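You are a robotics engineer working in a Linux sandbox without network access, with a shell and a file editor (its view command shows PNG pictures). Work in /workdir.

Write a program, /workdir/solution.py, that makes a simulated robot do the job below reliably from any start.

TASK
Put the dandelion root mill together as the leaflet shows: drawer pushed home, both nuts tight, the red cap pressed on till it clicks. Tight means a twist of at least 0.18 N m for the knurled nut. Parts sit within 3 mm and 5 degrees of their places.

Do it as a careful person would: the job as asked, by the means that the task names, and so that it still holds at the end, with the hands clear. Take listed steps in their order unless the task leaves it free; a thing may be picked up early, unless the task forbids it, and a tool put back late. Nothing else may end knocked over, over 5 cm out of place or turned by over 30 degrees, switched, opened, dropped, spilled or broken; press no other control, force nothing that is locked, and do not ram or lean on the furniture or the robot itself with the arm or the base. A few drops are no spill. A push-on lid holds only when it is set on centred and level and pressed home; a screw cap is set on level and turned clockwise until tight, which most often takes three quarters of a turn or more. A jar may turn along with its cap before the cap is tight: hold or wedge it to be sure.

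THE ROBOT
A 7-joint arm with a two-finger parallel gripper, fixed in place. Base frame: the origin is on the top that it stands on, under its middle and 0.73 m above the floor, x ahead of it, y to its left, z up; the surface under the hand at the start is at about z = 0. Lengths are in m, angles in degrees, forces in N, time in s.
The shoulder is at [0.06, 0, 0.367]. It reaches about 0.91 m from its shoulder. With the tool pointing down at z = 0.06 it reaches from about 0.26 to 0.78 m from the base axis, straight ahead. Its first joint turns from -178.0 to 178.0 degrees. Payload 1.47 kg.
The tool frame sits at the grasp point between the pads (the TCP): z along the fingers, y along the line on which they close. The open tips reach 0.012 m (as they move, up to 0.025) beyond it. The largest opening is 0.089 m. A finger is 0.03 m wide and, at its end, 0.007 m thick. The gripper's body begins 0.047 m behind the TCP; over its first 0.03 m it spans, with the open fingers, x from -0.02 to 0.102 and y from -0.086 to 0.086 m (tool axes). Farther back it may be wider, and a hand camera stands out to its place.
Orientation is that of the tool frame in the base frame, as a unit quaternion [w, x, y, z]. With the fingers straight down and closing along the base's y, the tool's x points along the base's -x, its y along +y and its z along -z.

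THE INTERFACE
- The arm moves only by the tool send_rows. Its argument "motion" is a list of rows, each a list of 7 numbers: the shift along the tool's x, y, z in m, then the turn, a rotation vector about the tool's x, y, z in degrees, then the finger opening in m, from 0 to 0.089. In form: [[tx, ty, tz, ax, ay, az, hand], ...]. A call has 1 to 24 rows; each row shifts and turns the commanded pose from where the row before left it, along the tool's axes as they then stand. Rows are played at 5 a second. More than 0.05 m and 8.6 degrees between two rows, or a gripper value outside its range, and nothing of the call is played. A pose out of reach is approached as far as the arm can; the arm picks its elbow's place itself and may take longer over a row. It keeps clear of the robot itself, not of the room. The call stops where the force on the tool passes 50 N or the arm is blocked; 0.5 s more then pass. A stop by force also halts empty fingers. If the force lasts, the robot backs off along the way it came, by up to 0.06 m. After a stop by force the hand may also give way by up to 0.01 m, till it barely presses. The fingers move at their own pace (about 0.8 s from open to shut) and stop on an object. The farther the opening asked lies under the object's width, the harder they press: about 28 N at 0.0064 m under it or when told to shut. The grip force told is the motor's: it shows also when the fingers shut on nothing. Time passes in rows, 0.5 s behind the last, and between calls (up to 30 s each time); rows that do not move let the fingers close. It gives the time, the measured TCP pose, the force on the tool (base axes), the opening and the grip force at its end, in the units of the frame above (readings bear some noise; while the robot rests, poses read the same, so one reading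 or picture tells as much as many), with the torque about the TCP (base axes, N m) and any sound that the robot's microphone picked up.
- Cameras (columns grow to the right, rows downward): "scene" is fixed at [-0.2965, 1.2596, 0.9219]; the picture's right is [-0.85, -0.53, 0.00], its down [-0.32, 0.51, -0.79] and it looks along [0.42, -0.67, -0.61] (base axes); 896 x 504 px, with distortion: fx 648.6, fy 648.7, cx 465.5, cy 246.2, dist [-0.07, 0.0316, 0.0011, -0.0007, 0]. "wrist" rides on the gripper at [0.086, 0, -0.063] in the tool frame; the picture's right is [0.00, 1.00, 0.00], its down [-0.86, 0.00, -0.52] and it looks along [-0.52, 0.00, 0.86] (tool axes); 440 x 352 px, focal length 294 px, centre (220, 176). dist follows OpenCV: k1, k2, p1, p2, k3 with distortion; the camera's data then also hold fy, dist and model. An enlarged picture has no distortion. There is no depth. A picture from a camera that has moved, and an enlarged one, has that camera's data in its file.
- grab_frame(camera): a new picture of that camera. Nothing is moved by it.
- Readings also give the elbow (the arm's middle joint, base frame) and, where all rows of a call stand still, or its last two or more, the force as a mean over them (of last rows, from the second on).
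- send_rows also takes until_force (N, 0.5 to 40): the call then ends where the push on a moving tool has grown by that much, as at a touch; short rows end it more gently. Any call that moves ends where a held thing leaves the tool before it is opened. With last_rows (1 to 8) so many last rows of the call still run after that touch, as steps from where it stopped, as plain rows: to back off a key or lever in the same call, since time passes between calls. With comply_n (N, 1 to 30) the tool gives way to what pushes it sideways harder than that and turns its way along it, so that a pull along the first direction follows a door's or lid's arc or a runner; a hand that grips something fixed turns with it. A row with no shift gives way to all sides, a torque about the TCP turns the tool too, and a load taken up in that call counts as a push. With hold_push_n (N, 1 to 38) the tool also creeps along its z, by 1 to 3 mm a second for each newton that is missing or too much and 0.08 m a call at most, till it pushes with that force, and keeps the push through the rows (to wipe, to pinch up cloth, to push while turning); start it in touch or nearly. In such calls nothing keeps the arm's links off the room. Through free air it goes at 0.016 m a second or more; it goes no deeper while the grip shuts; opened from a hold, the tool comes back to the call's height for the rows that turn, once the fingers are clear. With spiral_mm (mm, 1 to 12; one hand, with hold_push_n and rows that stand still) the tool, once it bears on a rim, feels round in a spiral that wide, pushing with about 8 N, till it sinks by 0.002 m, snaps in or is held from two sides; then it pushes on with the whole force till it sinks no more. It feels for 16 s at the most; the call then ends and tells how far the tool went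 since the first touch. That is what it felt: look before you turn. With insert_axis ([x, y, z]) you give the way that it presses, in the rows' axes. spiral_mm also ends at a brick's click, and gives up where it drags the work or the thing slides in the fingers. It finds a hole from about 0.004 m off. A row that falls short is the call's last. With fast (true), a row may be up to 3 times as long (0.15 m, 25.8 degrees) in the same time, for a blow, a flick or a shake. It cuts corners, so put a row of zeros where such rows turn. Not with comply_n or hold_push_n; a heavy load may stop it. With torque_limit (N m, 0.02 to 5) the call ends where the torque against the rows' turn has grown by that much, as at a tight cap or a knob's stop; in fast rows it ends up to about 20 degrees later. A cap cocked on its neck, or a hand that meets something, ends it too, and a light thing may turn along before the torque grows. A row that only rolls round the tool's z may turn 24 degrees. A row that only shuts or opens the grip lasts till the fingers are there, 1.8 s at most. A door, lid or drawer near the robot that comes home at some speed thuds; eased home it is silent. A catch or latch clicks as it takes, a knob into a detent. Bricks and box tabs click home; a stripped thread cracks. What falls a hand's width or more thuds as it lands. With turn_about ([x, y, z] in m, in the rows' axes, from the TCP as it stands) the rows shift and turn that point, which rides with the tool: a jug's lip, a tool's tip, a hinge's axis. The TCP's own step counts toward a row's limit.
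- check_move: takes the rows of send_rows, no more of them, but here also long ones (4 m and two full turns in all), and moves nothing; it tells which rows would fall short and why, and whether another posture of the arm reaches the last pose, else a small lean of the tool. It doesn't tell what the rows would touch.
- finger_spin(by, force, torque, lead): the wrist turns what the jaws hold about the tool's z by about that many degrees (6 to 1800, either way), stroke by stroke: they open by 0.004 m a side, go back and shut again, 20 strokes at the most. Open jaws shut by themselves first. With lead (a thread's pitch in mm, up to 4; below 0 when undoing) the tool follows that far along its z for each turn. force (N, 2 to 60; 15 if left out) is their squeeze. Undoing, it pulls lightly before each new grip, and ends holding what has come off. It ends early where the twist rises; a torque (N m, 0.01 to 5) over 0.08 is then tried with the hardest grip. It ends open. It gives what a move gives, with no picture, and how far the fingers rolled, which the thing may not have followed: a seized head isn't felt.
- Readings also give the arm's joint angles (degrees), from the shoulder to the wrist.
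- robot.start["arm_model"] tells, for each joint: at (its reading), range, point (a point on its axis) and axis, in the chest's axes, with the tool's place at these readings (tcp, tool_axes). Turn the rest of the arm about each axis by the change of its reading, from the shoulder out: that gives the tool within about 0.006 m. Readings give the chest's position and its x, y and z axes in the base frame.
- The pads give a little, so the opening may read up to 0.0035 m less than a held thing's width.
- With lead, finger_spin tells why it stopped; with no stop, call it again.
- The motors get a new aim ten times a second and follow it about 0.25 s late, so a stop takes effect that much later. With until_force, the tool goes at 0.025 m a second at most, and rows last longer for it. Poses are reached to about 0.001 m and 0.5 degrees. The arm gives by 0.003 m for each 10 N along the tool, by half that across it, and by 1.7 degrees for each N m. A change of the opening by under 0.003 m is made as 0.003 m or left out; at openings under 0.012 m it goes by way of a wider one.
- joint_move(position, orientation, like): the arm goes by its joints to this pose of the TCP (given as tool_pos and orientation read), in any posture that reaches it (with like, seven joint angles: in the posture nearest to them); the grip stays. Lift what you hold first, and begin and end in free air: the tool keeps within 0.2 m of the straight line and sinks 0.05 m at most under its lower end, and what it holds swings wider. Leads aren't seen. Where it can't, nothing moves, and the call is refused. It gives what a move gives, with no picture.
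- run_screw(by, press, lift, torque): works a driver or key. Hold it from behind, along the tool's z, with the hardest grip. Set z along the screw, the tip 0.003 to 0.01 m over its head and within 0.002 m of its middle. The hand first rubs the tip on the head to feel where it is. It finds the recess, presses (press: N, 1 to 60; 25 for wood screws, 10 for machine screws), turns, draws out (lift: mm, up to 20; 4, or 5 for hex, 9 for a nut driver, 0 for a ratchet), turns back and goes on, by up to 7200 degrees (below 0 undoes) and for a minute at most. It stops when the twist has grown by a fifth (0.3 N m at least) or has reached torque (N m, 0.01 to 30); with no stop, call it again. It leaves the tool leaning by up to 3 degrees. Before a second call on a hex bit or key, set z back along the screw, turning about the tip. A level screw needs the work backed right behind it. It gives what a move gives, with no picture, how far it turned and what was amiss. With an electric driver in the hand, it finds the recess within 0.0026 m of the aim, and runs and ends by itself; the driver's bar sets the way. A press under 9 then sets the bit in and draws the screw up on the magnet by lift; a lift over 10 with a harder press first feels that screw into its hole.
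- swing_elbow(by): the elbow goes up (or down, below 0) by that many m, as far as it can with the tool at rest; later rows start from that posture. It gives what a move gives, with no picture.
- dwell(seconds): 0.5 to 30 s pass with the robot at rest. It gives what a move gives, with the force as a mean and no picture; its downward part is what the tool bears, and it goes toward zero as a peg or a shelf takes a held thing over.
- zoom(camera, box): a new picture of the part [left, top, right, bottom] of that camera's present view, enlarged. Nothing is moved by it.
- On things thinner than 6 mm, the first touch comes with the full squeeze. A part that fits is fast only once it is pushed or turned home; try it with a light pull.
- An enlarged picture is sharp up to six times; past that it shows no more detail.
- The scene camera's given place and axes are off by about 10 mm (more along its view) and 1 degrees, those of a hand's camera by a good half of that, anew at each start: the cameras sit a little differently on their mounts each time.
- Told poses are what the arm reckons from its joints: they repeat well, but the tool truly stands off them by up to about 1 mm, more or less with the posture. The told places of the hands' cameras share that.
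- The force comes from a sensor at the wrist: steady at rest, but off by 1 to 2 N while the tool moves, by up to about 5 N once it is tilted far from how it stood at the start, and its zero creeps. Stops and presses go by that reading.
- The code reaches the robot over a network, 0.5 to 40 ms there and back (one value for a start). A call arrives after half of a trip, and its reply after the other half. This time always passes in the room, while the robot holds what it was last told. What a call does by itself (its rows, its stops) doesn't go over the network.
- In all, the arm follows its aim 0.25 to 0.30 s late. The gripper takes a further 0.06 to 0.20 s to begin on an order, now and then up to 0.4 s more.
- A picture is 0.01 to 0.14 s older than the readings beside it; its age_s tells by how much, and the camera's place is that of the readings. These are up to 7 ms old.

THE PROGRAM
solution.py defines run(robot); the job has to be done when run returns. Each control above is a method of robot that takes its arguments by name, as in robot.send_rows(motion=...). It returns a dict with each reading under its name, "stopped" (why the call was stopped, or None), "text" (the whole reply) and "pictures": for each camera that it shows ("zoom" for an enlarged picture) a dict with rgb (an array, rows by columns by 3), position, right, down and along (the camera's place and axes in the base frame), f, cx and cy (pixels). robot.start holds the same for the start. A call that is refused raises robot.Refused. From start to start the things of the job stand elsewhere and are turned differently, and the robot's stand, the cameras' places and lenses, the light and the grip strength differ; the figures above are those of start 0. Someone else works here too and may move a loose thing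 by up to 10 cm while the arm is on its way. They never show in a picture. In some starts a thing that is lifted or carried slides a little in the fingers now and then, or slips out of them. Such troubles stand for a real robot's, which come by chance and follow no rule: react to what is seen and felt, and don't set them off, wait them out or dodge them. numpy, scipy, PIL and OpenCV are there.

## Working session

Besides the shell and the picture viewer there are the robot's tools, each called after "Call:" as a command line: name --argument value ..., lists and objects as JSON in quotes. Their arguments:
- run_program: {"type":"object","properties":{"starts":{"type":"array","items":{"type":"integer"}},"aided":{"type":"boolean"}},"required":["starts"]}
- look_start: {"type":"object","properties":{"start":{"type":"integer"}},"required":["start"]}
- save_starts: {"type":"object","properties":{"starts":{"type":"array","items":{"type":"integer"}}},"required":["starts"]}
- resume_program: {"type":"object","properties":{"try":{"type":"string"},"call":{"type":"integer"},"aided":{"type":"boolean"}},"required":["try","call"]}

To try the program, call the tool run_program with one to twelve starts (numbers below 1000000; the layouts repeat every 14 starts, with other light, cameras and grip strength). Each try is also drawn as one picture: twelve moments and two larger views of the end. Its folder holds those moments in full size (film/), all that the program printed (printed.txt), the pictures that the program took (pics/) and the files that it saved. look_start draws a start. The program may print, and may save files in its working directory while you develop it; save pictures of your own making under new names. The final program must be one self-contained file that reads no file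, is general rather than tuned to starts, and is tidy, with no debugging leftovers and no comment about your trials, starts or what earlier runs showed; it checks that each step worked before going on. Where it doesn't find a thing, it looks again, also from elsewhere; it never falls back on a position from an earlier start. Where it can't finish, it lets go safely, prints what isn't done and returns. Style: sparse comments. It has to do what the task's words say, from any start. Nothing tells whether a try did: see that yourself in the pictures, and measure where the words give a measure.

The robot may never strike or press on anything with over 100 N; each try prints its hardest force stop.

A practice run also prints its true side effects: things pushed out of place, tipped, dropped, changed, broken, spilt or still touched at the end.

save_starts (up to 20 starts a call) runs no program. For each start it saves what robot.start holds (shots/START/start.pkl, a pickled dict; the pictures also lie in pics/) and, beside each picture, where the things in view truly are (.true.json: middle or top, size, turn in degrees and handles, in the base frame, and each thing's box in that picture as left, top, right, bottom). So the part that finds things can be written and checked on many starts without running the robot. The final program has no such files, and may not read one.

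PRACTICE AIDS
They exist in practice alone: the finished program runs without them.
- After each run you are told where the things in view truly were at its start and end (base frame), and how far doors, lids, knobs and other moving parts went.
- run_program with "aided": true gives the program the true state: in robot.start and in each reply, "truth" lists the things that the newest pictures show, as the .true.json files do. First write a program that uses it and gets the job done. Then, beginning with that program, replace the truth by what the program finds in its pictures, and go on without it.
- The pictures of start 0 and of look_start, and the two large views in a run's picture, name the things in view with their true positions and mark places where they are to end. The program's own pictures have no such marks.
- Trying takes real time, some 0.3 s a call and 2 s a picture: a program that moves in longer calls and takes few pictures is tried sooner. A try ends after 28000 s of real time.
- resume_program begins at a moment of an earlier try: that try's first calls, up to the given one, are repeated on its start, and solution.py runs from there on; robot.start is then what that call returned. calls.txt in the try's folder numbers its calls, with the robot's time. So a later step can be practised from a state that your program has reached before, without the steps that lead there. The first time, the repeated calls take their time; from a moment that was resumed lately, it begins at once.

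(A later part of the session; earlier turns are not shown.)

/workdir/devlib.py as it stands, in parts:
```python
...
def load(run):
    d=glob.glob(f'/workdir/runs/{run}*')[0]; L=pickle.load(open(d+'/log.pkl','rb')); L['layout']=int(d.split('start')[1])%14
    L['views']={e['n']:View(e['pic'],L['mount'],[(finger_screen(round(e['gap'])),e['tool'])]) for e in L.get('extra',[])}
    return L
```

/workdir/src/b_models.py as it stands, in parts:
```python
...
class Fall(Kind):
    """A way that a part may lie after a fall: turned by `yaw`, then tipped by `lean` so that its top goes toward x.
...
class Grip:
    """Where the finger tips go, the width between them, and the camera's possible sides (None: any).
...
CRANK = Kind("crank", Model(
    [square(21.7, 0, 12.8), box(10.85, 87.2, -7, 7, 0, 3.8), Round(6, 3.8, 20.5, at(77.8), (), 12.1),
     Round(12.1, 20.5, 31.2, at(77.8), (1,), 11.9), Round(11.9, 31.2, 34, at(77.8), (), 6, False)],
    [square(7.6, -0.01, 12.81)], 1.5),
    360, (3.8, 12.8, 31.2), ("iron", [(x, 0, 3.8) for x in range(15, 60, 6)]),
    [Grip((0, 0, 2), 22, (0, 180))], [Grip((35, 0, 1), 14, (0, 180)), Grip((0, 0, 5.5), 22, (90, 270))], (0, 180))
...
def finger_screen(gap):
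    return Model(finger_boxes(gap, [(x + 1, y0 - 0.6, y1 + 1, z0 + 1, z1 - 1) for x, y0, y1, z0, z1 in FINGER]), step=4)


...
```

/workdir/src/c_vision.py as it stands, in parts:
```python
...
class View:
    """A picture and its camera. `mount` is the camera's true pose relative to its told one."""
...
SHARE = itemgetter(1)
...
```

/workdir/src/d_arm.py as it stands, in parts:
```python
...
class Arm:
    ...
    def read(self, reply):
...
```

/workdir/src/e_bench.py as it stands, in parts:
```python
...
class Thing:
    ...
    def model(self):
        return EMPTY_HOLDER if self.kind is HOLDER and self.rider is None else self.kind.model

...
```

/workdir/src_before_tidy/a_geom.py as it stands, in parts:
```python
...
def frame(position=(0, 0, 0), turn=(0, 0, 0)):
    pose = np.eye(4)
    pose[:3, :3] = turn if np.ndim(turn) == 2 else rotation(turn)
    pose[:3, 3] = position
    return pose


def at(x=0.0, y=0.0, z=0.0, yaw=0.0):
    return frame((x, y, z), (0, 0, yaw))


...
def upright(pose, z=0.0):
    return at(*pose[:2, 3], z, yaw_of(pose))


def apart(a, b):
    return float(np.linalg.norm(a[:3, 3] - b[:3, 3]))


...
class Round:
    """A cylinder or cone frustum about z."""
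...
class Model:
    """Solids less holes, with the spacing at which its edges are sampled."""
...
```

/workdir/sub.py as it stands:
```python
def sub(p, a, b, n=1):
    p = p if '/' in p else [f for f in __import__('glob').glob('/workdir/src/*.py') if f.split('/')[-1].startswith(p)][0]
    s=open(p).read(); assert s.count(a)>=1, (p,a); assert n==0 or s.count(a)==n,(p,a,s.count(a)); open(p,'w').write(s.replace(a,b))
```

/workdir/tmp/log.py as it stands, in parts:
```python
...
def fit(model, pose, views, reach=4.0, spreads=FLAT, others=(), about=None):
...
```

View /workdir/tmp/o.png

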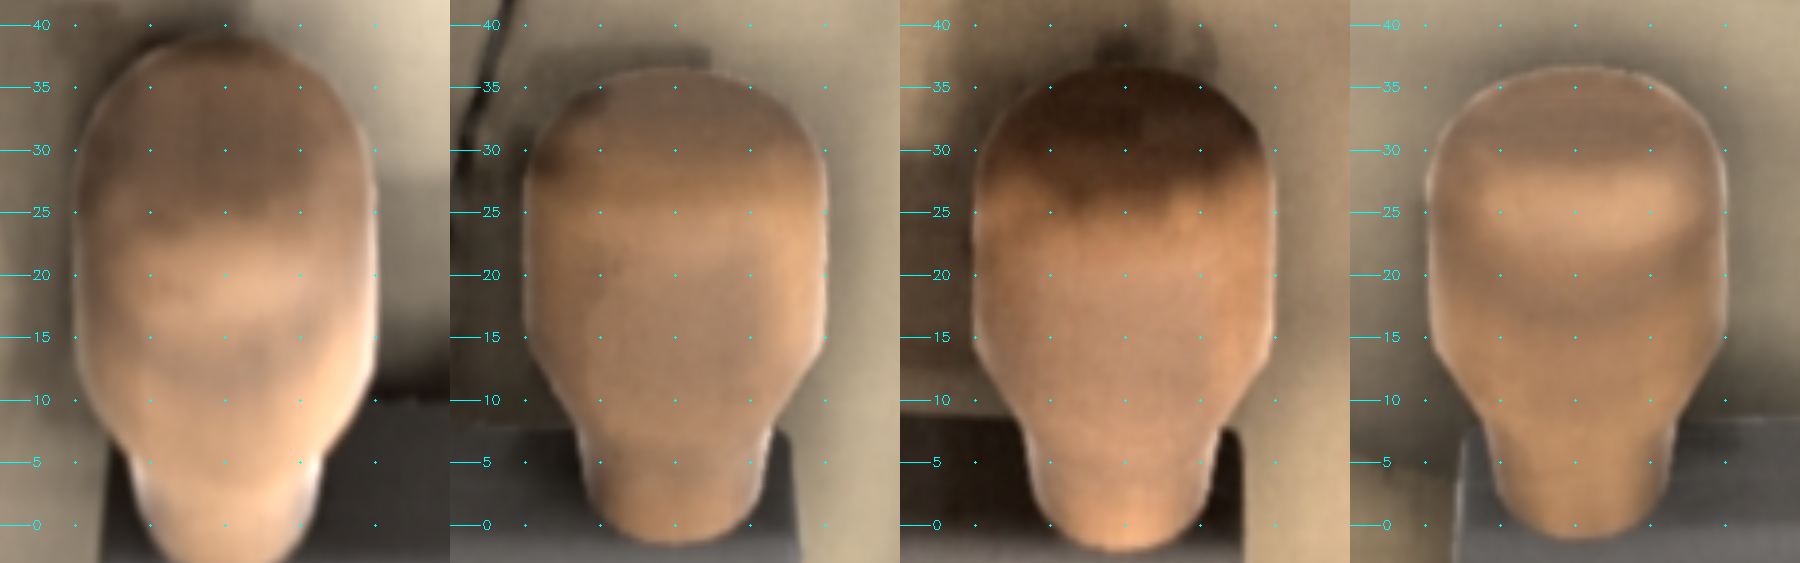

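```bash
cd /workdir; cat > tmp/t.py <<'EOF'
exec(open('/workdir/devlib.py').read())
from collections import defaultdict
K=at(77.8)
def mk(top,r=12,cap=None):
    return Model(CRANK.model.solids[:2]+[Round(7,3.8,10,K,(),7.7),Round(7.7,10,18,K,(),r,False),Round(r,18,top,K,(1,)),Round(r,top,34,K,(),4,False)],CRANK.model.holes,1.5)
ms={'old':CRANK.model,'28':mk(28),'29':mk(29),'30':mk(30),'29/11.8':mk(29,11.8)}
R=defaultdict(list); D=defaultdict(list)
for r in sorted(glob.glob('/workdir/runs/04[35]*/log.pkl'))+glob.glob('/workdir/runs/033_start47/log.pkl')+glob.glob('/workdir/runs/023_start24/log.pkl'):
    d=pickle.load(open(r,'rb')); k=0
    for b in d['pics']:
        if b['model'] and b['model'][0].startswith('CRANK'):
            kind=eval(b['model'][0]); v=View(b['pic'],b['mount'],[(finger_screen(round(b['gap'])),b['tool'])])
            p0=b['after']@kind.rest; fall=kind is not CRANK
            if fall:
                k+=1
                if k>3: continue
                p0=upright(b['after'])@kind.rest
                iron=Model(CRANK.model.solids[:2],CRANK.model.holes,1.5)
                p0,s=max([fit(iron,p0@frame((0,0,6),(a,0,0))@frame((0,0,-6))@at(0,0,dz),[v],2.5,(10,10,10,10,3,10)) for a in (-12,0,12) for dz in (-3,0,3)],key=SHARE)
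            fs=[fit(m,p0,[v],1.5,(3,3,1,1,1,3)) for m in ms.values()]
            R[b['who'],fall].append([f[1] for f in fs]); D[b['who'],fall].append([apart(f[0],fs[0][0]) for f in fs])
print(list(ms))
for k,v in R.items(): print(k,len(v),np.mean(v,0),'min',np.min(v,0),'moves',np.max(D[k],0))
EOF
./py tmp/t.py
```

```text
['old', '28', '29', '30', '29/11.8']
('inspect', False) 35 [0.8  0.81 0.82 0.82 0.83] min [0.66 0.72 0.72 0.73 0.74] moves [0.   1.58 1.23 0.72 1.38]
('check_hold', False) 33 [0.88 0.88 0.89 0.89 0.89] min [0.62 0.61 0.6  0.61 0.59] moves [0.   0.87 0.68 0.43 1.14]
('measure', False) 26 [0.8  0.79 0.81 0.81 0.82] min [0.7  0.69 0.7  0.7  0.71] moves [0.   1.3  0.83 0.38 0.96]
('aim_crank', False) 26 [0.64 0.64 0.64 0.65 0.64] min [0.5  0.52 0.53 0.51 0.52] moves [0.   1.54 1.05 0.72 1.31]
('inspect', True) 7 [0.69 0.71 0.72 0.7  0.7 ] min [0.61 0.67 0.64 0.62 0.64] moves [0.   0.28 0.3  0.44 0.69]
('check_hold', True) 2 [0.31 0.33 0.33 0.33 0.33] min [0.27 0.29 0.29 0.3  0.28] moves [0.   0.53 0.36 0.66 0.72]
```

```bash
cd /workdir && cat build.sh && cat resume.sh && grep -n "Fall(" src/*.py && wc -l src/*.py && ls
```

```text
#!/bin/bash
# ./build.sh [extra files appended]
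cd /workdir; cat src/*.py "$@" > solution.py; python3 -m py_compile solution.py && wc -l solution.py
#!/bin/bash
# ./resume.sh run:call [run:call ...] [extra.py] : dev build that resumes from the states logged at those calls
cd /workdir; python3 - "$@" <<'P'
import sys,glob,pickle,base64
S=[]
for a in sys.argv[1:]:
    if ':' in a:
        r,n=a.split(':'); s=pickle.load(open(glob.glob(f'runs/{r}*')[0]+'/log.pkl','rb'))['states'][int(n)]; s['n']=int(n); S.append(s)
open('tmp/resume.py','w').write(f"import base64\n_RESUMES = _pk.loads(base64.b64decode({base64.b64encode(pickle.dumps(S))!r}))\n")
P
./build.sh tmp/log.py tmp/resume.py $(for a in "$@"; do [[ $a == *.py ]] && echo $a; done)
src/b_models.py:51:class Fall(Kind):
src/b_models.py:190:    Fall(DRAWER, 90, 360, [Grip(point, width, (180 + 90 * k,), turn=(50 * k, 0, 0)) for k in (-1, 1)],
src/b_models.py:192:Fall(HOPPER, 83.4, 360, [Grip((31, 0, 18), 59.5, (0,))])
src/b_models.py:193:Fall(HOPPER, 90, 360, [Grip((31, 0, 18), 59.5, (0,))])
src/b_models.py:194:Fall(HOPPER, 180, 0, [Grip((0, 0, 24), 55)])
src/b_models.py:195:Fall(BURR, 90, 360, [Grip((10.5, 0, 10), 46, (0,), 5.5)])
src/b_models.py:196:Fall(BRIDGE, 90, 360, [Grip((15, 0, 3), 21, (0,), 10, turn=(0, 58, 0))], yaw=90)
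src/b_models.py:197:Fall(BRIDGE, 180, 180, [Grip((0, 0, 13), 22, (0, 180), turn=(side * 48, 0, 0)) for side in (-1, 1)])
src/b_models.py:198:Fall(NUT, 39, 360, [Grip((8, 0, 4), 25.5, (0,), 2, turn=(0, 36, 0))], model=WHOLE_NUT)
src/b_models.py:199:Fall(NUT, 90, 360, [Grip((10, 0, 5), 25.5, (0,), 8)], model=WHOLE_NUT)
src/b_models.py:200:Fall(NUT, 180, 0, [Grip((0, 0, 1.2), 25.5, None, 4, (15,))])
src/b_models.py:201:Fall(COLLAR, 90, 180, [Grip((8, 0, 3), 20, (0, 180), 9)])
src/b_models.py:202:Fall(CAP, 90, 360, [Grip((8, 0, 2.5), 18, (0,), 9)], model=WHOLE_CAP)
src/b_models.py:203:Fall(CAP, 180, 0, [Grip((0, 0, 4), 18, None, 7)], model=WHOLE_CAP)
src/b_models.py:205:    Fall(CRANK, 90, 360, [Grip((23, 77.8 * side, 3), 24, (0,), 4)],
src/b_models.py:207:Fall(CRANK, 180, 360, [Grip((0, 0, 4), 22, (0, 180), turn=(side * 40, 0, 0)) for side in (-1, 1)], slope=13.4)
src/b_models.py:208:Fall(SPINDLE, 95.5, 360, [], grips=[Grip((62, 0, 1.2), 10, (180,), pitches=(-45, -55, -35))],
  273 src/a_geom.py
  252 src/b_models.py
  305 src/c_vision.py
  154 src/d_arm.py
  289 src/e_bench.py
  239 src/f_hands.py
  400 src/g_mill.py
 1912 total
__pycache__
brief.sh
build.sh
dev.py
devlib.py
mont.py
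pic.py
pics
py
resume.sh
runs
shots
show.py
solution.py
src
src_before_tidy
start0
sub.py
tmp
```

```bash
cd /workdir && cat src/b_models.py
```

```text
# ---------------------------------------------------------------- the things

STUD_X, STUD_TOP, DECK, SOCKET, FOOT = 47.0, 149.5, 82.0, 74.0, 9.7
SLACK = 14.0
LEANS = (0, -15, 15, -25, 25, -35, 35, -45)
FIXED = 1e-4
FLAT = (30, 30, 0.7, FIXED, FIXED, 20)
FORWARD = frame(turn=(90, 0, 0))
ON_EDGE = frame(turn=np.array([[0.0, 0, 1], [1, 0, 0], [0, 1, 0]]))


def bore(radius, z0, z1, **options):
    return Round(radius, z0 - 0.01, z1 + 0.01, **options)


def ring_of(radius, z, count=12):
    return [heading(360 * k / count) * radius + UP * z for k in range(count)]


class Kind:
    """One sort of thing. Its frame stands on the bench, z up.

    period: the yaw after which it looks the same, 0 if round. levels: heights of the edges seen from above.
    paint: a colour and points that show it. grips: those that it is fitted with. spare_grips: those that only move it.
    mistakes: yaws at which its outline looks nearly the same.
    """

    freedom = FLAT

    def __init__(self, name, model, period, levels, paint=None, grips=(), spare_grips=(), mistakes=(0,)):
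        self.name, self.model, self.period, self.paint = name, model, period, paint
        self.grips, self.spare_grips, self.mistakes = list(grips), list(spare_grips), mistakes
        points, tangents = model.edges(UP * FAR)
        flat = np.abs(tangents[:, 2]) < 0.1
        chosen = [flat & (np.abs(points[:, 2] - z) < 0.3) for z in levels]
        self.outline = [(z, points[c], tangents[c]) for z, c in zip(levels, chosen)]
        self.height = model.cloud[:, 2].max()
        self.part, self.rest, self.falls, self.rightings = self, np.eye(4), [], []

    def askew_grips(self):
        """Grips across a small thing from every side, for when its own sides can't be reached."""
        grips = []
        for side in range(0, 180, 15) if self.period and self.model.radius < 35 else ():
            points = apply(at(yaw=-side), self.model.cloud)
            middle = apply(at(yaw=side), (points.min(0) + points.max(0)) / 2)
            grips.append(Grip((*middle[:2], 2.5), np.ptp(points[:, 1]), (side, side + 180), slack=10))
        return grips


class Fall(Kind):
    """A way that a part may lie after a fall: turned by `yaw`, then tipped by `lean` so that its top goes toward x.

    `rest` is the part's pose in this kind's frame. rightings: the grips by which it is tipped back.
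    """

    def __init__(self, part, lean, period, rightings, yaw=0.0, slope=0.0, model=None, grips=(),
                 colour=None, coloured=None):
        model, turn = model or part.model, frame(turn=(0, lean, 0)) @ at(yaw=yaw) @ frame(turn=(0, slope, 0))
        rest = raised(turn, -apply(turn, model.cloud)[:, 2].min())
        model, coloured = Turned(model, rest), Turned(coloured or model, rest)
        ticks = tuple(slice(low, high, 2) for low, high in zip(model.cloud.min(0), model.cloud.max(0)))
        grid = np.mgrid[ticks].reshape(3, -1).T
        inside = grid[coloured.distance(grid) < -1]
        skin = inside[~model.blocks(inside + 2.5 * UP, UP * FAR)]
        spare = [Grip(g.point, g.width, {(side + k) % 360 for side in g.sides for k in (0, 180)})
                 for g in (*rightings, *grips)]
        if lean == 90 and part is not CRANK:
            spare.append(Grip((model.middle[0], 0, 2), 2 * model.middle[0], (90, 270)))
        paint = (colour or part.paint[0], skin[::len(skin) // 20 + 1])
        mistakes = range(0, 360, 45 if model.radius < 45 else 180) if period else (0,)
        super().__init__(part.name, model, period, (), paint, grips, spare, mistakes)
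        points, tangents = model.edges(UP * FAR)
        levels = np.where(np.abs(tangents[:, 2]) < 0.7, np.round(points[:, 2] / 5) * 5, np.nan)
        self.outline = [(z, points[levels == z], tangents[levels == z]) for z in np.unique(levels[levels >= 0])]
        self.part, self.rest, self.rightings = part, rest, rightings
        self.freedom = (30, 30, 0.7, 1.5, 1.5, 20) if model.radius > 45 else (30, 30, FIXED, FIXED, FIXED, 20)
        part.falls.append(self)


class Grip:
    """Where the finger tips go, the width between them, and the camera's possible sides (None: any).

    offset: how far toward the camera's side the fingers stand. pitches: the hand's possible leans.
    turn: how the hand is turned from upright, in its own axes, to set a fallen thing down the right way.
    """

    def __init__(self, point, width, sides=None, offset=0.0, pitches=(0,), turn=(0, 65, 0), slack=SLACK):
        self.point, self.width, self.offset = np.array(point, float), width, offset
        self.pitches, self.turn = pitches, turn
        self.sides, self.opening = range(0, 360, 15) if sides is None else sides, width + slack

    def cramped(self):
        """Ways to take this grip with less room: opened less, by the pads' edge or higher up."""
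        return [Grip(self.point + UP * up, self.width, self.sides, offset, slack=6)
                for up in (0, 4) for offset in (0, -10, 10)]

    def fits(self, model, hold):
        """Tells whether the open hand is clear of a model, and the shut pads would meet it."""
        opened, shut, tool = hand(round(self.opening)), pads(self.width - 3), np.eye(4)
        return clearance(opened, tool, model, hold) > 0.5 > clearance(shut, tool, model, hold)


def mill_model(wood):
    """The wooden parts have rounded edges, so close fits leave their rims out."""
    return Model([box(-60, 60, -52, 57, 62, DECK), box(-79.5, 79.5, -84.5, 64.5, 0, FOOT, rims=wood)]
                 + [box(*sorted((k * 43, k * 58)), -50, 55, FOOT, 62, rims=wood) for k in (-1, 1)]
                 + [Round(2.85, DECK, STUD_TOP, at(k * STUD_X), rims=(1,)) for k in (-1, 1)]
                 + [Round(4, FOOT, 12, at(x, y), rims=(1,), flanks=False) for x in (-70, 70) for y in (-70, 55)],
                 [hexagon(40.6, SOCKET, DECK + 0.01), bore(4, 62, SOCKET, rims=(1,))]
                 + [bore(1.75, 62, SOCKET, pose=frame(p), rims=(1,)) for p in ring_of(13.5, 0, 8)], 2.5)


MILL = Kind("mill", mill_model((0, 1)), 360, (FOOT, 12, DECK))
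IRONWORK = mill_model(())

KNOB = at(z=20) @ FORWARD
DRAWER = Kind("drawer", Model(
    [Board(k * 37.35, k * 41.6, 0, 89.8, 0, 44, 1.9) for k in (-1, 1)]
    + [Board(-41.6, 41.6, *y, 0, 44, 1.9) for y in ((-3, 4.3), (85.4, 89.8))]
    + [box(-38, 38, 3, 86, 0, 6, rims=()), Board(-50.2, 50.2, -7, 0, 0, 48.4, 1.4), Round(5.1, 7, 15.5, KNOB, ()),
       Round(5.1, 15.5, 18, KNOB, (), 9, False), Round(9, 18, 27.1, KNOB, (1,))],
    [box(-37.35, 37.35, 4.3, 85.4, 6, 20, rims=(0,))]),
    360, (44, 48.4), ("brown", [(x, y, 44) for x in (-25, 0, 25) for y in (20, 45, 70)]),
    [Grip((x, -1.4, 33), 11.3, (0, 180)) for x in (20, -20)],
    [Grip((0, 87.6, 23), 4.5, (0, 180))]
    + [Grip((x, y, 23), 4.5, (90, 270)) for x in (-39.5, 39.5) for y in (45, 25, 65)],
    (0, 90, 180, 270))

BURR = Kind("ring burr", Model([hexagon(40, 0, 21)], [bore(14.3, 0, 21)], 1.5),
            60, (21,), ("pale", ring_of(17, 21)), [Grip((0, 0, 10.5), 40, range(30, 390, 60))],
            [Grip((0, 0, 3), 40, range(30, 390, 60))])

SPINDLE = Kind("spindle", Model(
    [Round(3.7, 0, 8, rims=(), flanks=False), Round(12.05, 8, 21, top_radius=12.6, rims=(0,), flanks=False),
     Round(12.6, 21, 32, top_radius=5.2, rims=(1,), flanks=False), Round(5, 32, 70, rims=()),
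     Round(5, 70, 98, rims=(1,), flanks=False), square(7.05, 98, 112.2),
     Round(2, 112.2, 120, rims=()), Round(2, 120, 121, top_radius=1.2, rims=(1,))], step=1.0),
    90, (), None, [Grip((0, 0, 78), 10, range(0, 360, 90), pitches=LEANS)])

SPINDLE_TIP = Model(
    [Round(5, 90, 98, rims=(1,), flanks=False), square(7.05, 98, 112.2), Round(2, 112.2, 114, rims=(), flanks=False),
     Round(2, 114, 120, rims=()), Round(2, 120, 121, top_radius=1.2, rims=(1,))], step=0.6)

HOLDER = Kind("spindle holder", Model(
    [square(60, 0, 20), Round(12.3, 20, 33, top_radius=11.8, rims=(0,)), Round(11.8, 33, 44, top_radius=5.2, rims=()),
     Round(5, 44, 109.5), square(7.05, 109.5, 124.2), Round(2, 124.2, 133, rims=(1,))], step=2.0),
    90, (20,), ("pine", ring_of(22, 20)))

EMPTY_HOLDER = Model([square(60, 0, 20)])

HOPPER = Kind("hopper", Model(
    [Round(27.2, 0, 12, rims=(0,)), Round(27.2, 12, 28, rims=(), top_radius=29.85), Round(29.85, 28, 46, rims=(1,))],
    [bore(24.35, 0, 12, rims=(0,)), bore(24.35, 12, 28, rims=(), top_radius=26.93), bore(26.93, 28, 46, rims=(1,))]),
    0, (46,), ("red", ring_of(28.4, 46)), [Grip((0, 0, 35), 59.5)], [Grip((0, 0, 24), 59.5)])

BRIDGE = Kind("bridge", Model([box(-60, 60, -11, 11, 0, 8), Round(10.5, 8, 20)],
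                              [bore(5.25, 0, 20)] + [bore(3.65, 0, 8, pose=at(k * STUD_X)) for k in (-1, 1)], 1.5),
              180, (8, 20), ("iron", [(x, y, 8) for x in (-55, -35, -22, 22, 35, 55) for y in (-6, 6)]),
              [Grip((0, 0, 2), 22, (0, 180))], [Grip((0, 0, 10), 21)])

# A hole that is listed several times counts for more in a fit.
NUT = Kind("nut", Model([Round(7, 0, 5.3, rims=(), flanks=False), Round(12.8, 5.3, 14, rims=(0,)),
                         Round(12.25, 14, 15, rims=(1,), flanks=False)], [bore(3.3, 0, 15)] * 4, 1.0),
           0, (15,), ("brass", ring_of(8, 15)), [Grip((0, 0, 5), 25.5)], [Grip((0, 0, 2), 25.5)])

COLLAR = Kind("collar", Model([Round(10, 0, 16)], [bore(5.35, 0, 16)], 1.0),
              0, (16,), ("pale", ring_of(7.7, 16)), [Grip((0, 0, 4), 20)])

CRANK = Kind("crank", Model(
    [square(21.7, 0, 12.8), box(10.85, 87.2, -7, 7, 0, 3.8), Round(6, 3.8, 20.5, at(77.8), (), 12.1),
     Round(12.1, 20.5, 31.2, at(77.8), (1,), 11.9), Round(11.9, 31.2, 34, at(77.8), (), 6, False)],
    [square(7.6, -0.01, 12.81)], 1.5),
    360, (3.8, 12.8, 31.2), ("iron", [(x, 0, 3.8) for x in range(15, 60, 6)]),
    [Grip((0, 0, 2), 22, (0, 180))], [Grip((35, 0, 1), 14, (0, 180)), Grip((0, 0, 5.5), 22, (90, 270))], (0, 180))

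CAP = Kind("cap", Model([Round(9, 0, 14.3), Round(9, 14.3, 17, top_radius=4, rims=(), flanks=False)], step=1.0),
           0, (14.3,), ("red", ring_of(6.5, 15.5)), [Grip((0, 0, 3), 18)])

WHOLE_NUT = Model([Round(7.2, 0, 5.3, rims=(0,)), Round(12.7, 5.3, 14.2, rims=(0,)),
                   Round(12.25, 14.2, 15, rims=(1,), flanks=False)], [bore(3.2, 0, 15)], 1.0)
WHOLE_CAP = Model(CAP.model.solids + [Round(4, 16, 17, rims=(1,), flanks=False)],
                  [bore(2.2, 0, 10, rims=(0,))] * 3, 1.0)
WHOLE_SPINDLE = Model(
    [Round(3.7, 0, 8, rims=()), Round(12.05, 8, 12, None, (0,), 12.8), Round(12.8, 12, 21, None, (), 11.8),
     Round(11.8, 21, 28, None, (), 9), Round(9, 28, 32, None, (1,), 5.2), Round(5, 32, 97, rims=(1,)),
     Round(4, 97, 112.2, rims=(1,), flanks=False), Round(2, 112.2, 120.5, rims=(1,))], step=1.5)

for spin, point, width in ((-5.5, (22, 38, 73), 44), (185.5, (22, -38, 73), 44), (-90, (24.2, 0, 84), 48.4)):
    Fall(DRAWER, 90, 360, [Grip(point, width, (180 + 90 * k,), turn=(50 * k, 0, 0)) for k in (-1, 1)],
         yaw=spin, colour="cherry")
Fall(HOPPER, 83.4, 360, [Grip((31, 0, 18), 59.5, (0,))])
Fall(HOPPER, 90, 360, [Grip((31, 0, 18), 59.5, (0,))])
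Fall(HOPPER, 180, 0, [Grip((0, 0, 24), 55)])
Fall(BURR, 90, 360, [Grip((10.5, 0, 10), 46, (0,), 5.5)])
Fall(BRIDGE, 90, 360, [Grip((15, 0, 3), 21, (0,), 10, turn=(0, 58, 0))], yaw=90)
Fall(BRIDGE, 180, 180, [Grip((0, 0, 13), 22, (0, 180), turn=(side * 48, 0, 0)) for side in (-1, 1)])
Fall(NUT, 39, 360, [Grip((8, 0, 4), 25.5, (0,), 2, turn=(0, 36, 0))], model=WHOLE_NUT)
Fall(NUT, 90, 360, [Grip((10, 0, 5), 25.5, (0,), 8)], model=WHOLE_NUT)
Fall(NUT, 180, 0, [Grip((0, 0, 1.2), 25.5, None, 4, (15,))])
Fall(COLLAR, 90, 180, [Grip((8, 0, 3), 20, (0, 180), 9)])
Fall(CAP, 90, 360, [Grip((8, 0, 2.5), 18, (0,), 9)], model=WHOLE_CAP)
Fall(CAP, 180, 0, [Grip((0, 0, 4), 18, None, 7)], model=WHOLE_CAP)
for side in (1, -1):
    Fall(CRANK, 90, 360, [Grip((23, 77.8 * side, 3), 24, (0,), 4)],
         yaw=90.9 * side, coloured=Model(CRANK.model.solids[:2]))
Fall(CRANK, 180, 360, [Grip((0, 0, 4), 22, (0, 180), turn=(side * 40, 0, 0)) for side in (-1, 1)], slope=13.4)
Fall(SPINDLE, 95.5, 360, [], grips=[Grip((62, 0, 1.2), 10, (180,), pitches=(-45, -55, -35))],
     model=WHOLE_SPINDLE, colour="steel")

UNKNOWN = Model([Round(50, 0, 50)], step=4)
DRAWER_WAY = Model([box(-56, 56, -182, -80, 0, 60)], step=3)
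LEAFLET = Model([Prism([(0, 0), (5, 0), (149, 262), (145, 265)], -210, 210, ON_EDGE)], step=6)
BEHIND_LEAFLET = Model([Prism([(0, 0), (195, 0), (155, 267), (143, 267)], -212, 212, ON_EDGE)], step=8)
OTHERS_WORK = Model([box(-1200, -480, -200, 400, 0, 70), box(-1200, -510, 100, 400, 0, 275)], step=25)
WALL = Model([box(-1200, 1200, 0, 100, 0, 900)], step=60)
STAND = Model([box(-137, 138, -117, 218, 66, 102), Round(65, 0, 430, at(60)), Round(36, 102, 1100, at(-100, 180))],
              step=4)


def tip_depth(gap):
    """How far the finger tips reach beyond the TCP: the fingers hang on a parallel linkage."""
    return float(np.sqrt(55 ** 2 - (gap / 2 - 8.9) ** 2) - 30)


def finger_boxes(gap, boxes):
    tip = tip_depth(gap)
    return [box(-half, half, *sorted((k * (gap / 2 + y0), k * (gap / 2 + y1))), tip - z0, tip - z1)
            for k in (-1, 1) for half, y0, y1, z0, z1 in boxes]


FINGER = [(15, 0, 7, 38, 0), (9, 7, 13, 38, 10), (16, 3, 19, 54, 38), (12, 17, 35, 72, 52)]


@lru_cache(None)
def pads(gap):
    return Model(finger_boxes(gap, FINGER[:1]), step=1.5)


@lru_cache(None)
def finger_screen(gap):
    return Model(finger_boxes(gap, [(x + 1, y0 - 0.6, y1 + 1, z0 + 1, z1 - 1) for x, y0, y1, z0, z1 in FINGER]), step=4)


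@lru_cache(None)
def hand(gap):
    wide = max(52, gap / 2 + 42)
    body = [box(-20, 20, -52, 52, -95, -47), box(-12, 12, -wide, wide, -95, -50), box(-38, 38, -52, 52, -155, -85),
            box(-58, -20, -23, 23, -135, -85), box(68, 110, -22, 22, -105, -52), box(35, 80, -12, 12, -150, -85),
            Round(56, -300, -155)]
    return Model(finger_boxes(gap, FINGER) + body, step=3)
```

```bash
cd /workdir && cat > tmp/ed.py <<'P'
from sub import sub
sub('b', """    Fall(CRANK, 90, 360, [Grip((23, 77.8 * side, 3), 24, (0,), 4)],
         yaw=90.9 * side, coloured=Model(CRANK.model.solids[:2]))
""", """    for lean, spin in ((90, 90.9), (77, 87.2)):
        Fall(CRANK, lean, 360, [Grip((23, 77.8 * side, 3), 24, (0,), 4)],
             yaw=spin * side, coloured=Model(CRANK.model.solids[:2]))
""")
P
cp src/b_models.py tmp/b_models_before_crank.py
./py tmp/ed.py; sed -n 203,210p src/b_models.py; cat src/e_bench.py
```

```text
Fall(CAP, 180, 0, [Grip((0, 0, 4), 18, None, 7)], model=WHOLE_CAP)
for side in (1, -1):
    for lean, spin in ((90, 90.9), (77, 87.2)):
        Fall(CRANK, lean, 360, [Grip((23, 77.8 * side, 3), 24, (0,), 4)],
             yaw=spin * side, coloured=Model(CRANK.model.solids[:2]))
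Fall(CRANK, 180, 360, [Grip((0, 0, 4), 22, (0, 180), turn=(side * 40, 0, 0)) for side in (-1, 1)], slope=13.4)
Fall(SPINDLE, 95.5, 360, [], grips=[Grip((62, 0, 1.2), 10, (180,), pitches=(-45, -55, -35))],
     model=WHOLE_SPINDLE, colour="steel")

# ---------------------------------------------------------------- seeing and moving about the bench

BENCH_SPOTS = [(-230, -150), (-230, 90), (30, 40), (30, -190), (290, -120)]
OUTER_SPOTS = [(330, -260), (120, -330), (-130, -300), (-380, -60), (-360, 140), (-80, 170), (260, 20), (440, -80)]


class Trouble(Exception):
    """A step went wrong in a way that another try may mend. `weight` is the number of tries that it uses up."""

    def __init__(self, what, weight=1):
        super().__init__(what)
        self.weight = weight


class Thing:
    """One thing on the bench. One that stands in a holder, its `base`, is found by that and goes where it goes."""

    def __init__(self, kind):
        self.kind, self.place, self.base, self.rider = kind, None, self, None
        self.fitted, self.misses, self.near = False, 0, None

    @property
    def model(self):
        return EMPTY_HOLDER if self.kind is HOLDER and self.rider is None else self.kind.model

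    @property
    def pose(self):
        if self.base is self:
            return self.place
        return None if self.base.pose is None else raised(self.base.pose, 12)

    @pose.setter
    def pose(self, pose):
        self.place = pose

    @property
    def middle(self):
        return apply(self.pose, self.model.middle)

    @property
    def kinds(self):
        """The ways it may stand or lie: any, once it has been lost."""
        part = self.kind.part
        return [self.kind] if self.near is None else [kind for kind in (part, *part.falls) if kind.paint]

    def expected_at(self, pose):
        return self.near is not None and not self.misses and np.linalg.norm(pose[:3, 3] - self.near) < 70

    def lose(self, near):
        self.pose, self.near, self.fitted = None, near * (1, 1, 0), False

    def leave_base(self):
        if self.base is not self:
            self.place, self.base.rider = self.pose, None
            self.base = self


class Bench:
    """What is known of the bench, and how the hand looks at it and gets about it."""

    def __init__(self, robot):
        self.robot, self.arm = robot, Arm(robot)
        self.mount = np.eye(4)
        self.sensor = View(robot.start["pictures"]["wrist"], self.mount)
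        self.lens = inverse(self.arm.pose) @ self.sensor.told
        self.fixtures, self.taken_spots = [(STAND, np.eye(4))], []
        self.mill = Thing(MILL)
        self.things, self.loose = [self.mill], []
        self.held, self.hold, self.width = None, None, 0.0
        self.colour = None

    def bodies(self, but=()):
        """The models and poses of all things whose place is known."""
        return [(t.model, t.pose) for t in self.things if t.pose is not None and t not in but]

    def surroundings(self, but=()):
        """What may hide something from the camera: the other things, with the held one where it hangs."""
        hanging = [] if self.held is None or self.held in but else [(self.held.model, self.arm.pose @ self.hold)]
        return self.fixtures + self.bodies([*but, self.held]) + hanging

    def picture(self, model=None, pose=None, margin=0.0):
        """A picture from the hand's camera, enlarged about what shows of a model where one is given."""
        screens = [(finger_screen(round(self.arm.gap)), self.arm.pose)]
        self.sensor.told, self.sensor.screens = self.arm.pose @ self.lens, screens
        points = [] if model is None else apply(pose, model.cloud)[self.sensor.shows(apply(pose, model.cloud))]
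        if len(points) < 5:
            return View(self.robot.grab_frame(camera="wrist")["pictures"]["wrist"], self.mount, screens)
        pixels, size = self.sensor.project(points), self.sensor.size
        span = np.ptp(pixels, axis=0) + 2 * margin * self.sensor.f / np.linalg.norm(points.mean(0) - self.sensor.eye)
        half = size / 2 * np.clip((span / size).max(), 1 / 6, 0.99)
        centre = np.clip((pixels.min(0) + pixels.max(0)) / 2, half, size - half)
        window = [float(v) for v in (*(centre - half), *(centre + half))]
        return View(self.robot.zoom(camera="wrist", box=window)["pictures"]["zoom"], self.mount, screens)

    def mosaic(self):
        """The hand camera's whole view at twice the size, joined from four enlarged pictures."""
        w, h = (float(v) for v in self.sensor.size / 2)
        tiles = [[self.robot.zoom(camera="wrist", box=[x, y, x + w, y + h])["pictures"]["zoom"] for x in (0, w)]
                 for y in (0, h)]
        whole = dict(tiles[0][0], rgb=np.vstack([np.hstack([tile["rgb"] for tile in row]) for row in tiles]))
        return View(whole, self.mount, [(finger_screen(round(self.arm.gap)), self.arm.pose)])

    def room(self, tool, gap, but=(), hold=None):
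        """The least distance from the hand, and from what it holds, to anything above the bench."""
        moving = [(hand(round(gap)), tool)]
        if hold is not None:
            moving.append((hold[0].model, tool @ hold[1]))
            but = [*but, hold[0]]
        return min(clearance(*m, *o) for m in moving for o in self.fixtures + self.bodies(but))

    def route(self, stops):
        """A path through the stops, lifted over everything in between, and whether it is free and within reach."""
        arm, gap = self.arm, round(max(self.arm.gap, self.arm.opening))
        hold = None if self.held is None else (self.held, self.hold)
        lowest = hand(gap).cloud
        if hold is not None:
            lowest = np.vstack([lowest, apply(self.hold, self.held.model.cloud)])
        tall = [t.pose[:2, 3] for t in self.things
                if t.kind is SPINDLE and t.pose is not None and not t.fitted and t is not self.held]
        path, lifts = stops[:1] + [pose for ends in zip(stops, stops[1:]) for pose in arm.arc(*ends)], []
        rooms = [min(15.0, self.room(raised(pose, 400), gap, hold=hold)) for pose in path]
        for pose, room in zip(path, rooms):
            floor = 150 if hold is None or any(np.linalg.norm(pose[:2, 3] - p) < 190 for p in tall) else 60
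            lift = max(0.0, floor - apply(pose, lowest)[:, 2].min())
            while lift < 330 and self.room(raised(pose, lift), gap, hold=hold) < room - 1:
                lift += 15
            lifts.append(lift)
        heights = [pose[2, 3] + lift for pose, lift in zip(path, lifts)]
        path = [raised(pose, max(heights[max(0, k - 1):k + 2]) - pose[2, 3]) for k, pose in enumerate(path)]
        free = max(lifts) < 330 and min(rooms) > min(rooms[0], rooms[-1]) - 1
        return path + stops[-1:], free and all(arm.chain.solve(pose) is not None for pose in path[1:])

    def go(self, goal):
        """Takes the first free route to a pose. Where there is none, it creeps along and stops at a touch."""
        arm = self.arm
        inner = [arm.drawn_in(arm.aim), arm.drawn_in(goal)]
        for by_way_of in ([], inner[1:], inner[:1], inner):
            path, free = self.route([arm.aim, *by_way_of, goal])
            if free:
                break
        if not (arm.follow(path) if free else arm.follow(path, until_force=10)):
            why = arm.stopped or "out of reach"
            raise Trouble(f"the arm didn't get where it was sent ({why})", 5 if "force" in why else 1)

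    def straighten(self, limit=25):
        """Untwists the arm where its elbow has wandered, from a pose in which that swings the hand least."""
        arm = self.arm
        if abs(arm.joints[2]) > limit:
            high = arm.drawn_in(arm.aim, 470)
            try:
                self.go(high)
            except Trouble:
                if arm.stopped or arm.pose[2, 3] < 280:
                    raise
            arm.lift_elbow()
            with suppress(self.robot.Refused):
                arm.swing(shifted(high, 55 * heading(arm.chain.bearing(high[:3, 3]))))

    def travel(self, goal):
        """Goes up, across and down to a pose, and comes to rest there."""
        self.straighten(60)
        self.go(goal)
        self.arm.lift_elbow()
        if abs(self.arm.joints[2]) > 50 and goal[2, 3] < 150:
            self.straighten()
            self.go(goal)
        self.arm.rest()

    def withdraw(self):
        self.arm.move(raised(self.arm.aim, max(0.0, 330 - self.arm.aim[2, 3])), step=20)

    def viewpoints(self, point, distances, pitches, sides=range(0, 360, 15)):
        """Free, reachable tool poses with the point in the middle of the picture; the handiest come first."""
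        bearing, roll = self.arm.chain.bearing(point), self.arm.chain.roll(self.arm.aim)
        sides = sorted(sides, key=lambda side: abs(wrap(bearing - side) - roll))
        for distance in distances:
            for pitch in pitches:
                for side in sides:
                    tool = tool_down((0, 0, 0), side, pitch)
                    tool = shifted(tool, point - apply(tool @ self.lens, (0, 0, distance)))
                    if self.arm.chain.solve(tool) is not None and self.room(tool, self.arm.opening) > 25:
                        yield tool

    def look_at(self, point, distances, pitches, sides=range(0, 360, 15)):
        """Takes the camera to face a point; tells whether there was a way to."""
        tool = next(self.viewpoints(np.asarray(point, float), distances, pitches, sides), None)
        if tool is None:
            return False
        try:
            self.travel(tool)
        except Trouble:
            if self.arm.stopped:
                raise
            self.straighten()
            return False
        return True

    def overviews(self):
        """The fixed camera's pictures, with the arm moved aside as it may hide things; then the hand's from high up."""
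        for bearing in (None, 0, 70, -70):
            if bearing is not None:
                self.withdraw()
                self.arm.swing(tool_down(self.arm.chain.hub + heading(bearing) * 380 + UP * 420, bearing))
            yield View(self.robot.grab_frame(camera="scene")["pictures"]["scene"])
        for bearing in range(-75, 76, 25):
            self.arm.swing(tool_down(self.arm.chain.hub + heading(bearing) * 480 + UP * 600, bearing, -40))
            yield self.mosaic()

    def sight_mill(self):
        """The mill and the leaflet, from the first overview that shows both."""
        for view in self.overviews():
            mill, share = find_mill(view, (350, 0), 650)
            leaflet = find_leaflet(view, mill) if share > 0.55 else None
            if leaflet is not None:
                return upright(mill), upright(leaflet)
        raise Trouble("the mill's base and its leaflet weren't found", 4)

    def locate_mill(self):
        """Measures the mill from several sides, and so learns how the hand's camera sits on its mount."""
        self.mill.pose, leaflet = self.sight_mill()
        offset = inverse(self.mill.pose) @ leaflet
        self.place_leaflet(leaflet)
        self.straighten()
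        top, yaws = apply(self.mill.pose, (0, 0, 70)), [yaw_of(self.mill.pose) + k for k in (-3, 0, 3)]
        bearing, way = self.arm.chain.bearing(top), np.sign(self.arm.joints[6])
        looks = [(115, 270, -25), (60, 230, 15), (0, 300, -20), (-50, 230, 15), (-110, 260, -10),
                 (-80, 300, 0), (-20, 260, 0), (30, 300, -10), (90, 260, 0)]
        sightings = []
        for roll, distance, pitch in looks:
            if len(sightings) < 5 and self.look_at(top, (distance, 330, 400), (pitch, 0),
                                                   [bearing - way * roll + k for k in (0, -15, 15)]):
                view = self.picture()
                pose, share = find_mill(view, top, 150, yaws)
                if share > 0.6 and abs(wrap(yaw_of(pose) - yaws[1])) < 8:
                    sightings.append((view, pose))
        if len(sightings) < 3:
            raise Trouble("the mill's base couldn't be measured")
        self.mill.pose, _ = fit_mount(upright(sightings[0][1]), sightings, self.mount)
        self.place_leaflet(upright(self.mill.pose @ offset))

    def place_leaflet(self, pose):
        """The wall runs along the mill's back, no nearer than the leaflet's rear foot. Others work on the left."""
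        self.leaflet = pose
        rear = apply(inverse(self.mill.pose) @ pose, BEHIND_LEAFLET.cloud)[:, 1].max()
        wall = self.mill.pose @ at(y=rear)
        self.fixtures[1:4] = [(BEHIND_LEAFLET, pose), (WALL, wall), (OTHERS_WORK, self.mill.pose)]

    def plans(self, spots, distances):
        """Pictures of the bench from above these places."""
        plans = []
        for spot in spots:
            if self.look_at(spot, distances, (-25, -15, 0, 15)):
                self.arm.fingers(0)
                view = self.mosaic()
                plans.append(Plan(view, view.eye, 420))
        if self.colour is None and plans:
            self.colour = np.median([np.median(p.view.image[:450], (0, 1)) for p in plans], 0)
        return plans

    def identify(self, thing, plans, others):
        """The best match for a thing in these plans: its merit, pose and kind."""
        found = [(*best, kind) for kind in thing.kinds for best in sightings_of(kind, plans, self.colour, others)[:1]]
        return max(found, key=itemgetter(0), default=(0.0, None, thing.kind))

    def spot(self, things, plans, least):
        """Gives each of these things the best place that the pictures show for it; returns those not found."""
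        for thing in things:
            thing.pose = None
        for thing in things:
            merit, pose, kind = self.identify(thing, plans, self.fixtures + self.bodies())
            if pose is not None and merit + 0.12 * thing.expected_at(pose) > least:
                thing.pose, thing.kind = pose, kind
        return [thing for thing in things if thing.pose is None]

    def find(self, things, near=None):
        """Looks for things, first round a place where one is given, then over the bench and beyond."""
        rounds = []
        if near is not None:
            rounds = [([near], (330, 380)), ([near + heading(a) * 130 for a in (0, 120, 240)], (330, 380))]
        for spots in (BENCH_SPOTS, OUTER_SPOTS):
            rounds.append((apply(self.mill.pose, [(*spot, 0) for spot in spots]), (430, 380, 480)))
        plans = []
        for spots, distances in rounds:
            plans += self.plans(spots, distances)
            things = self.spot(things, plans, 0.52)
            if not things:
                return
        self.spot(things, plans, 0.35)
```

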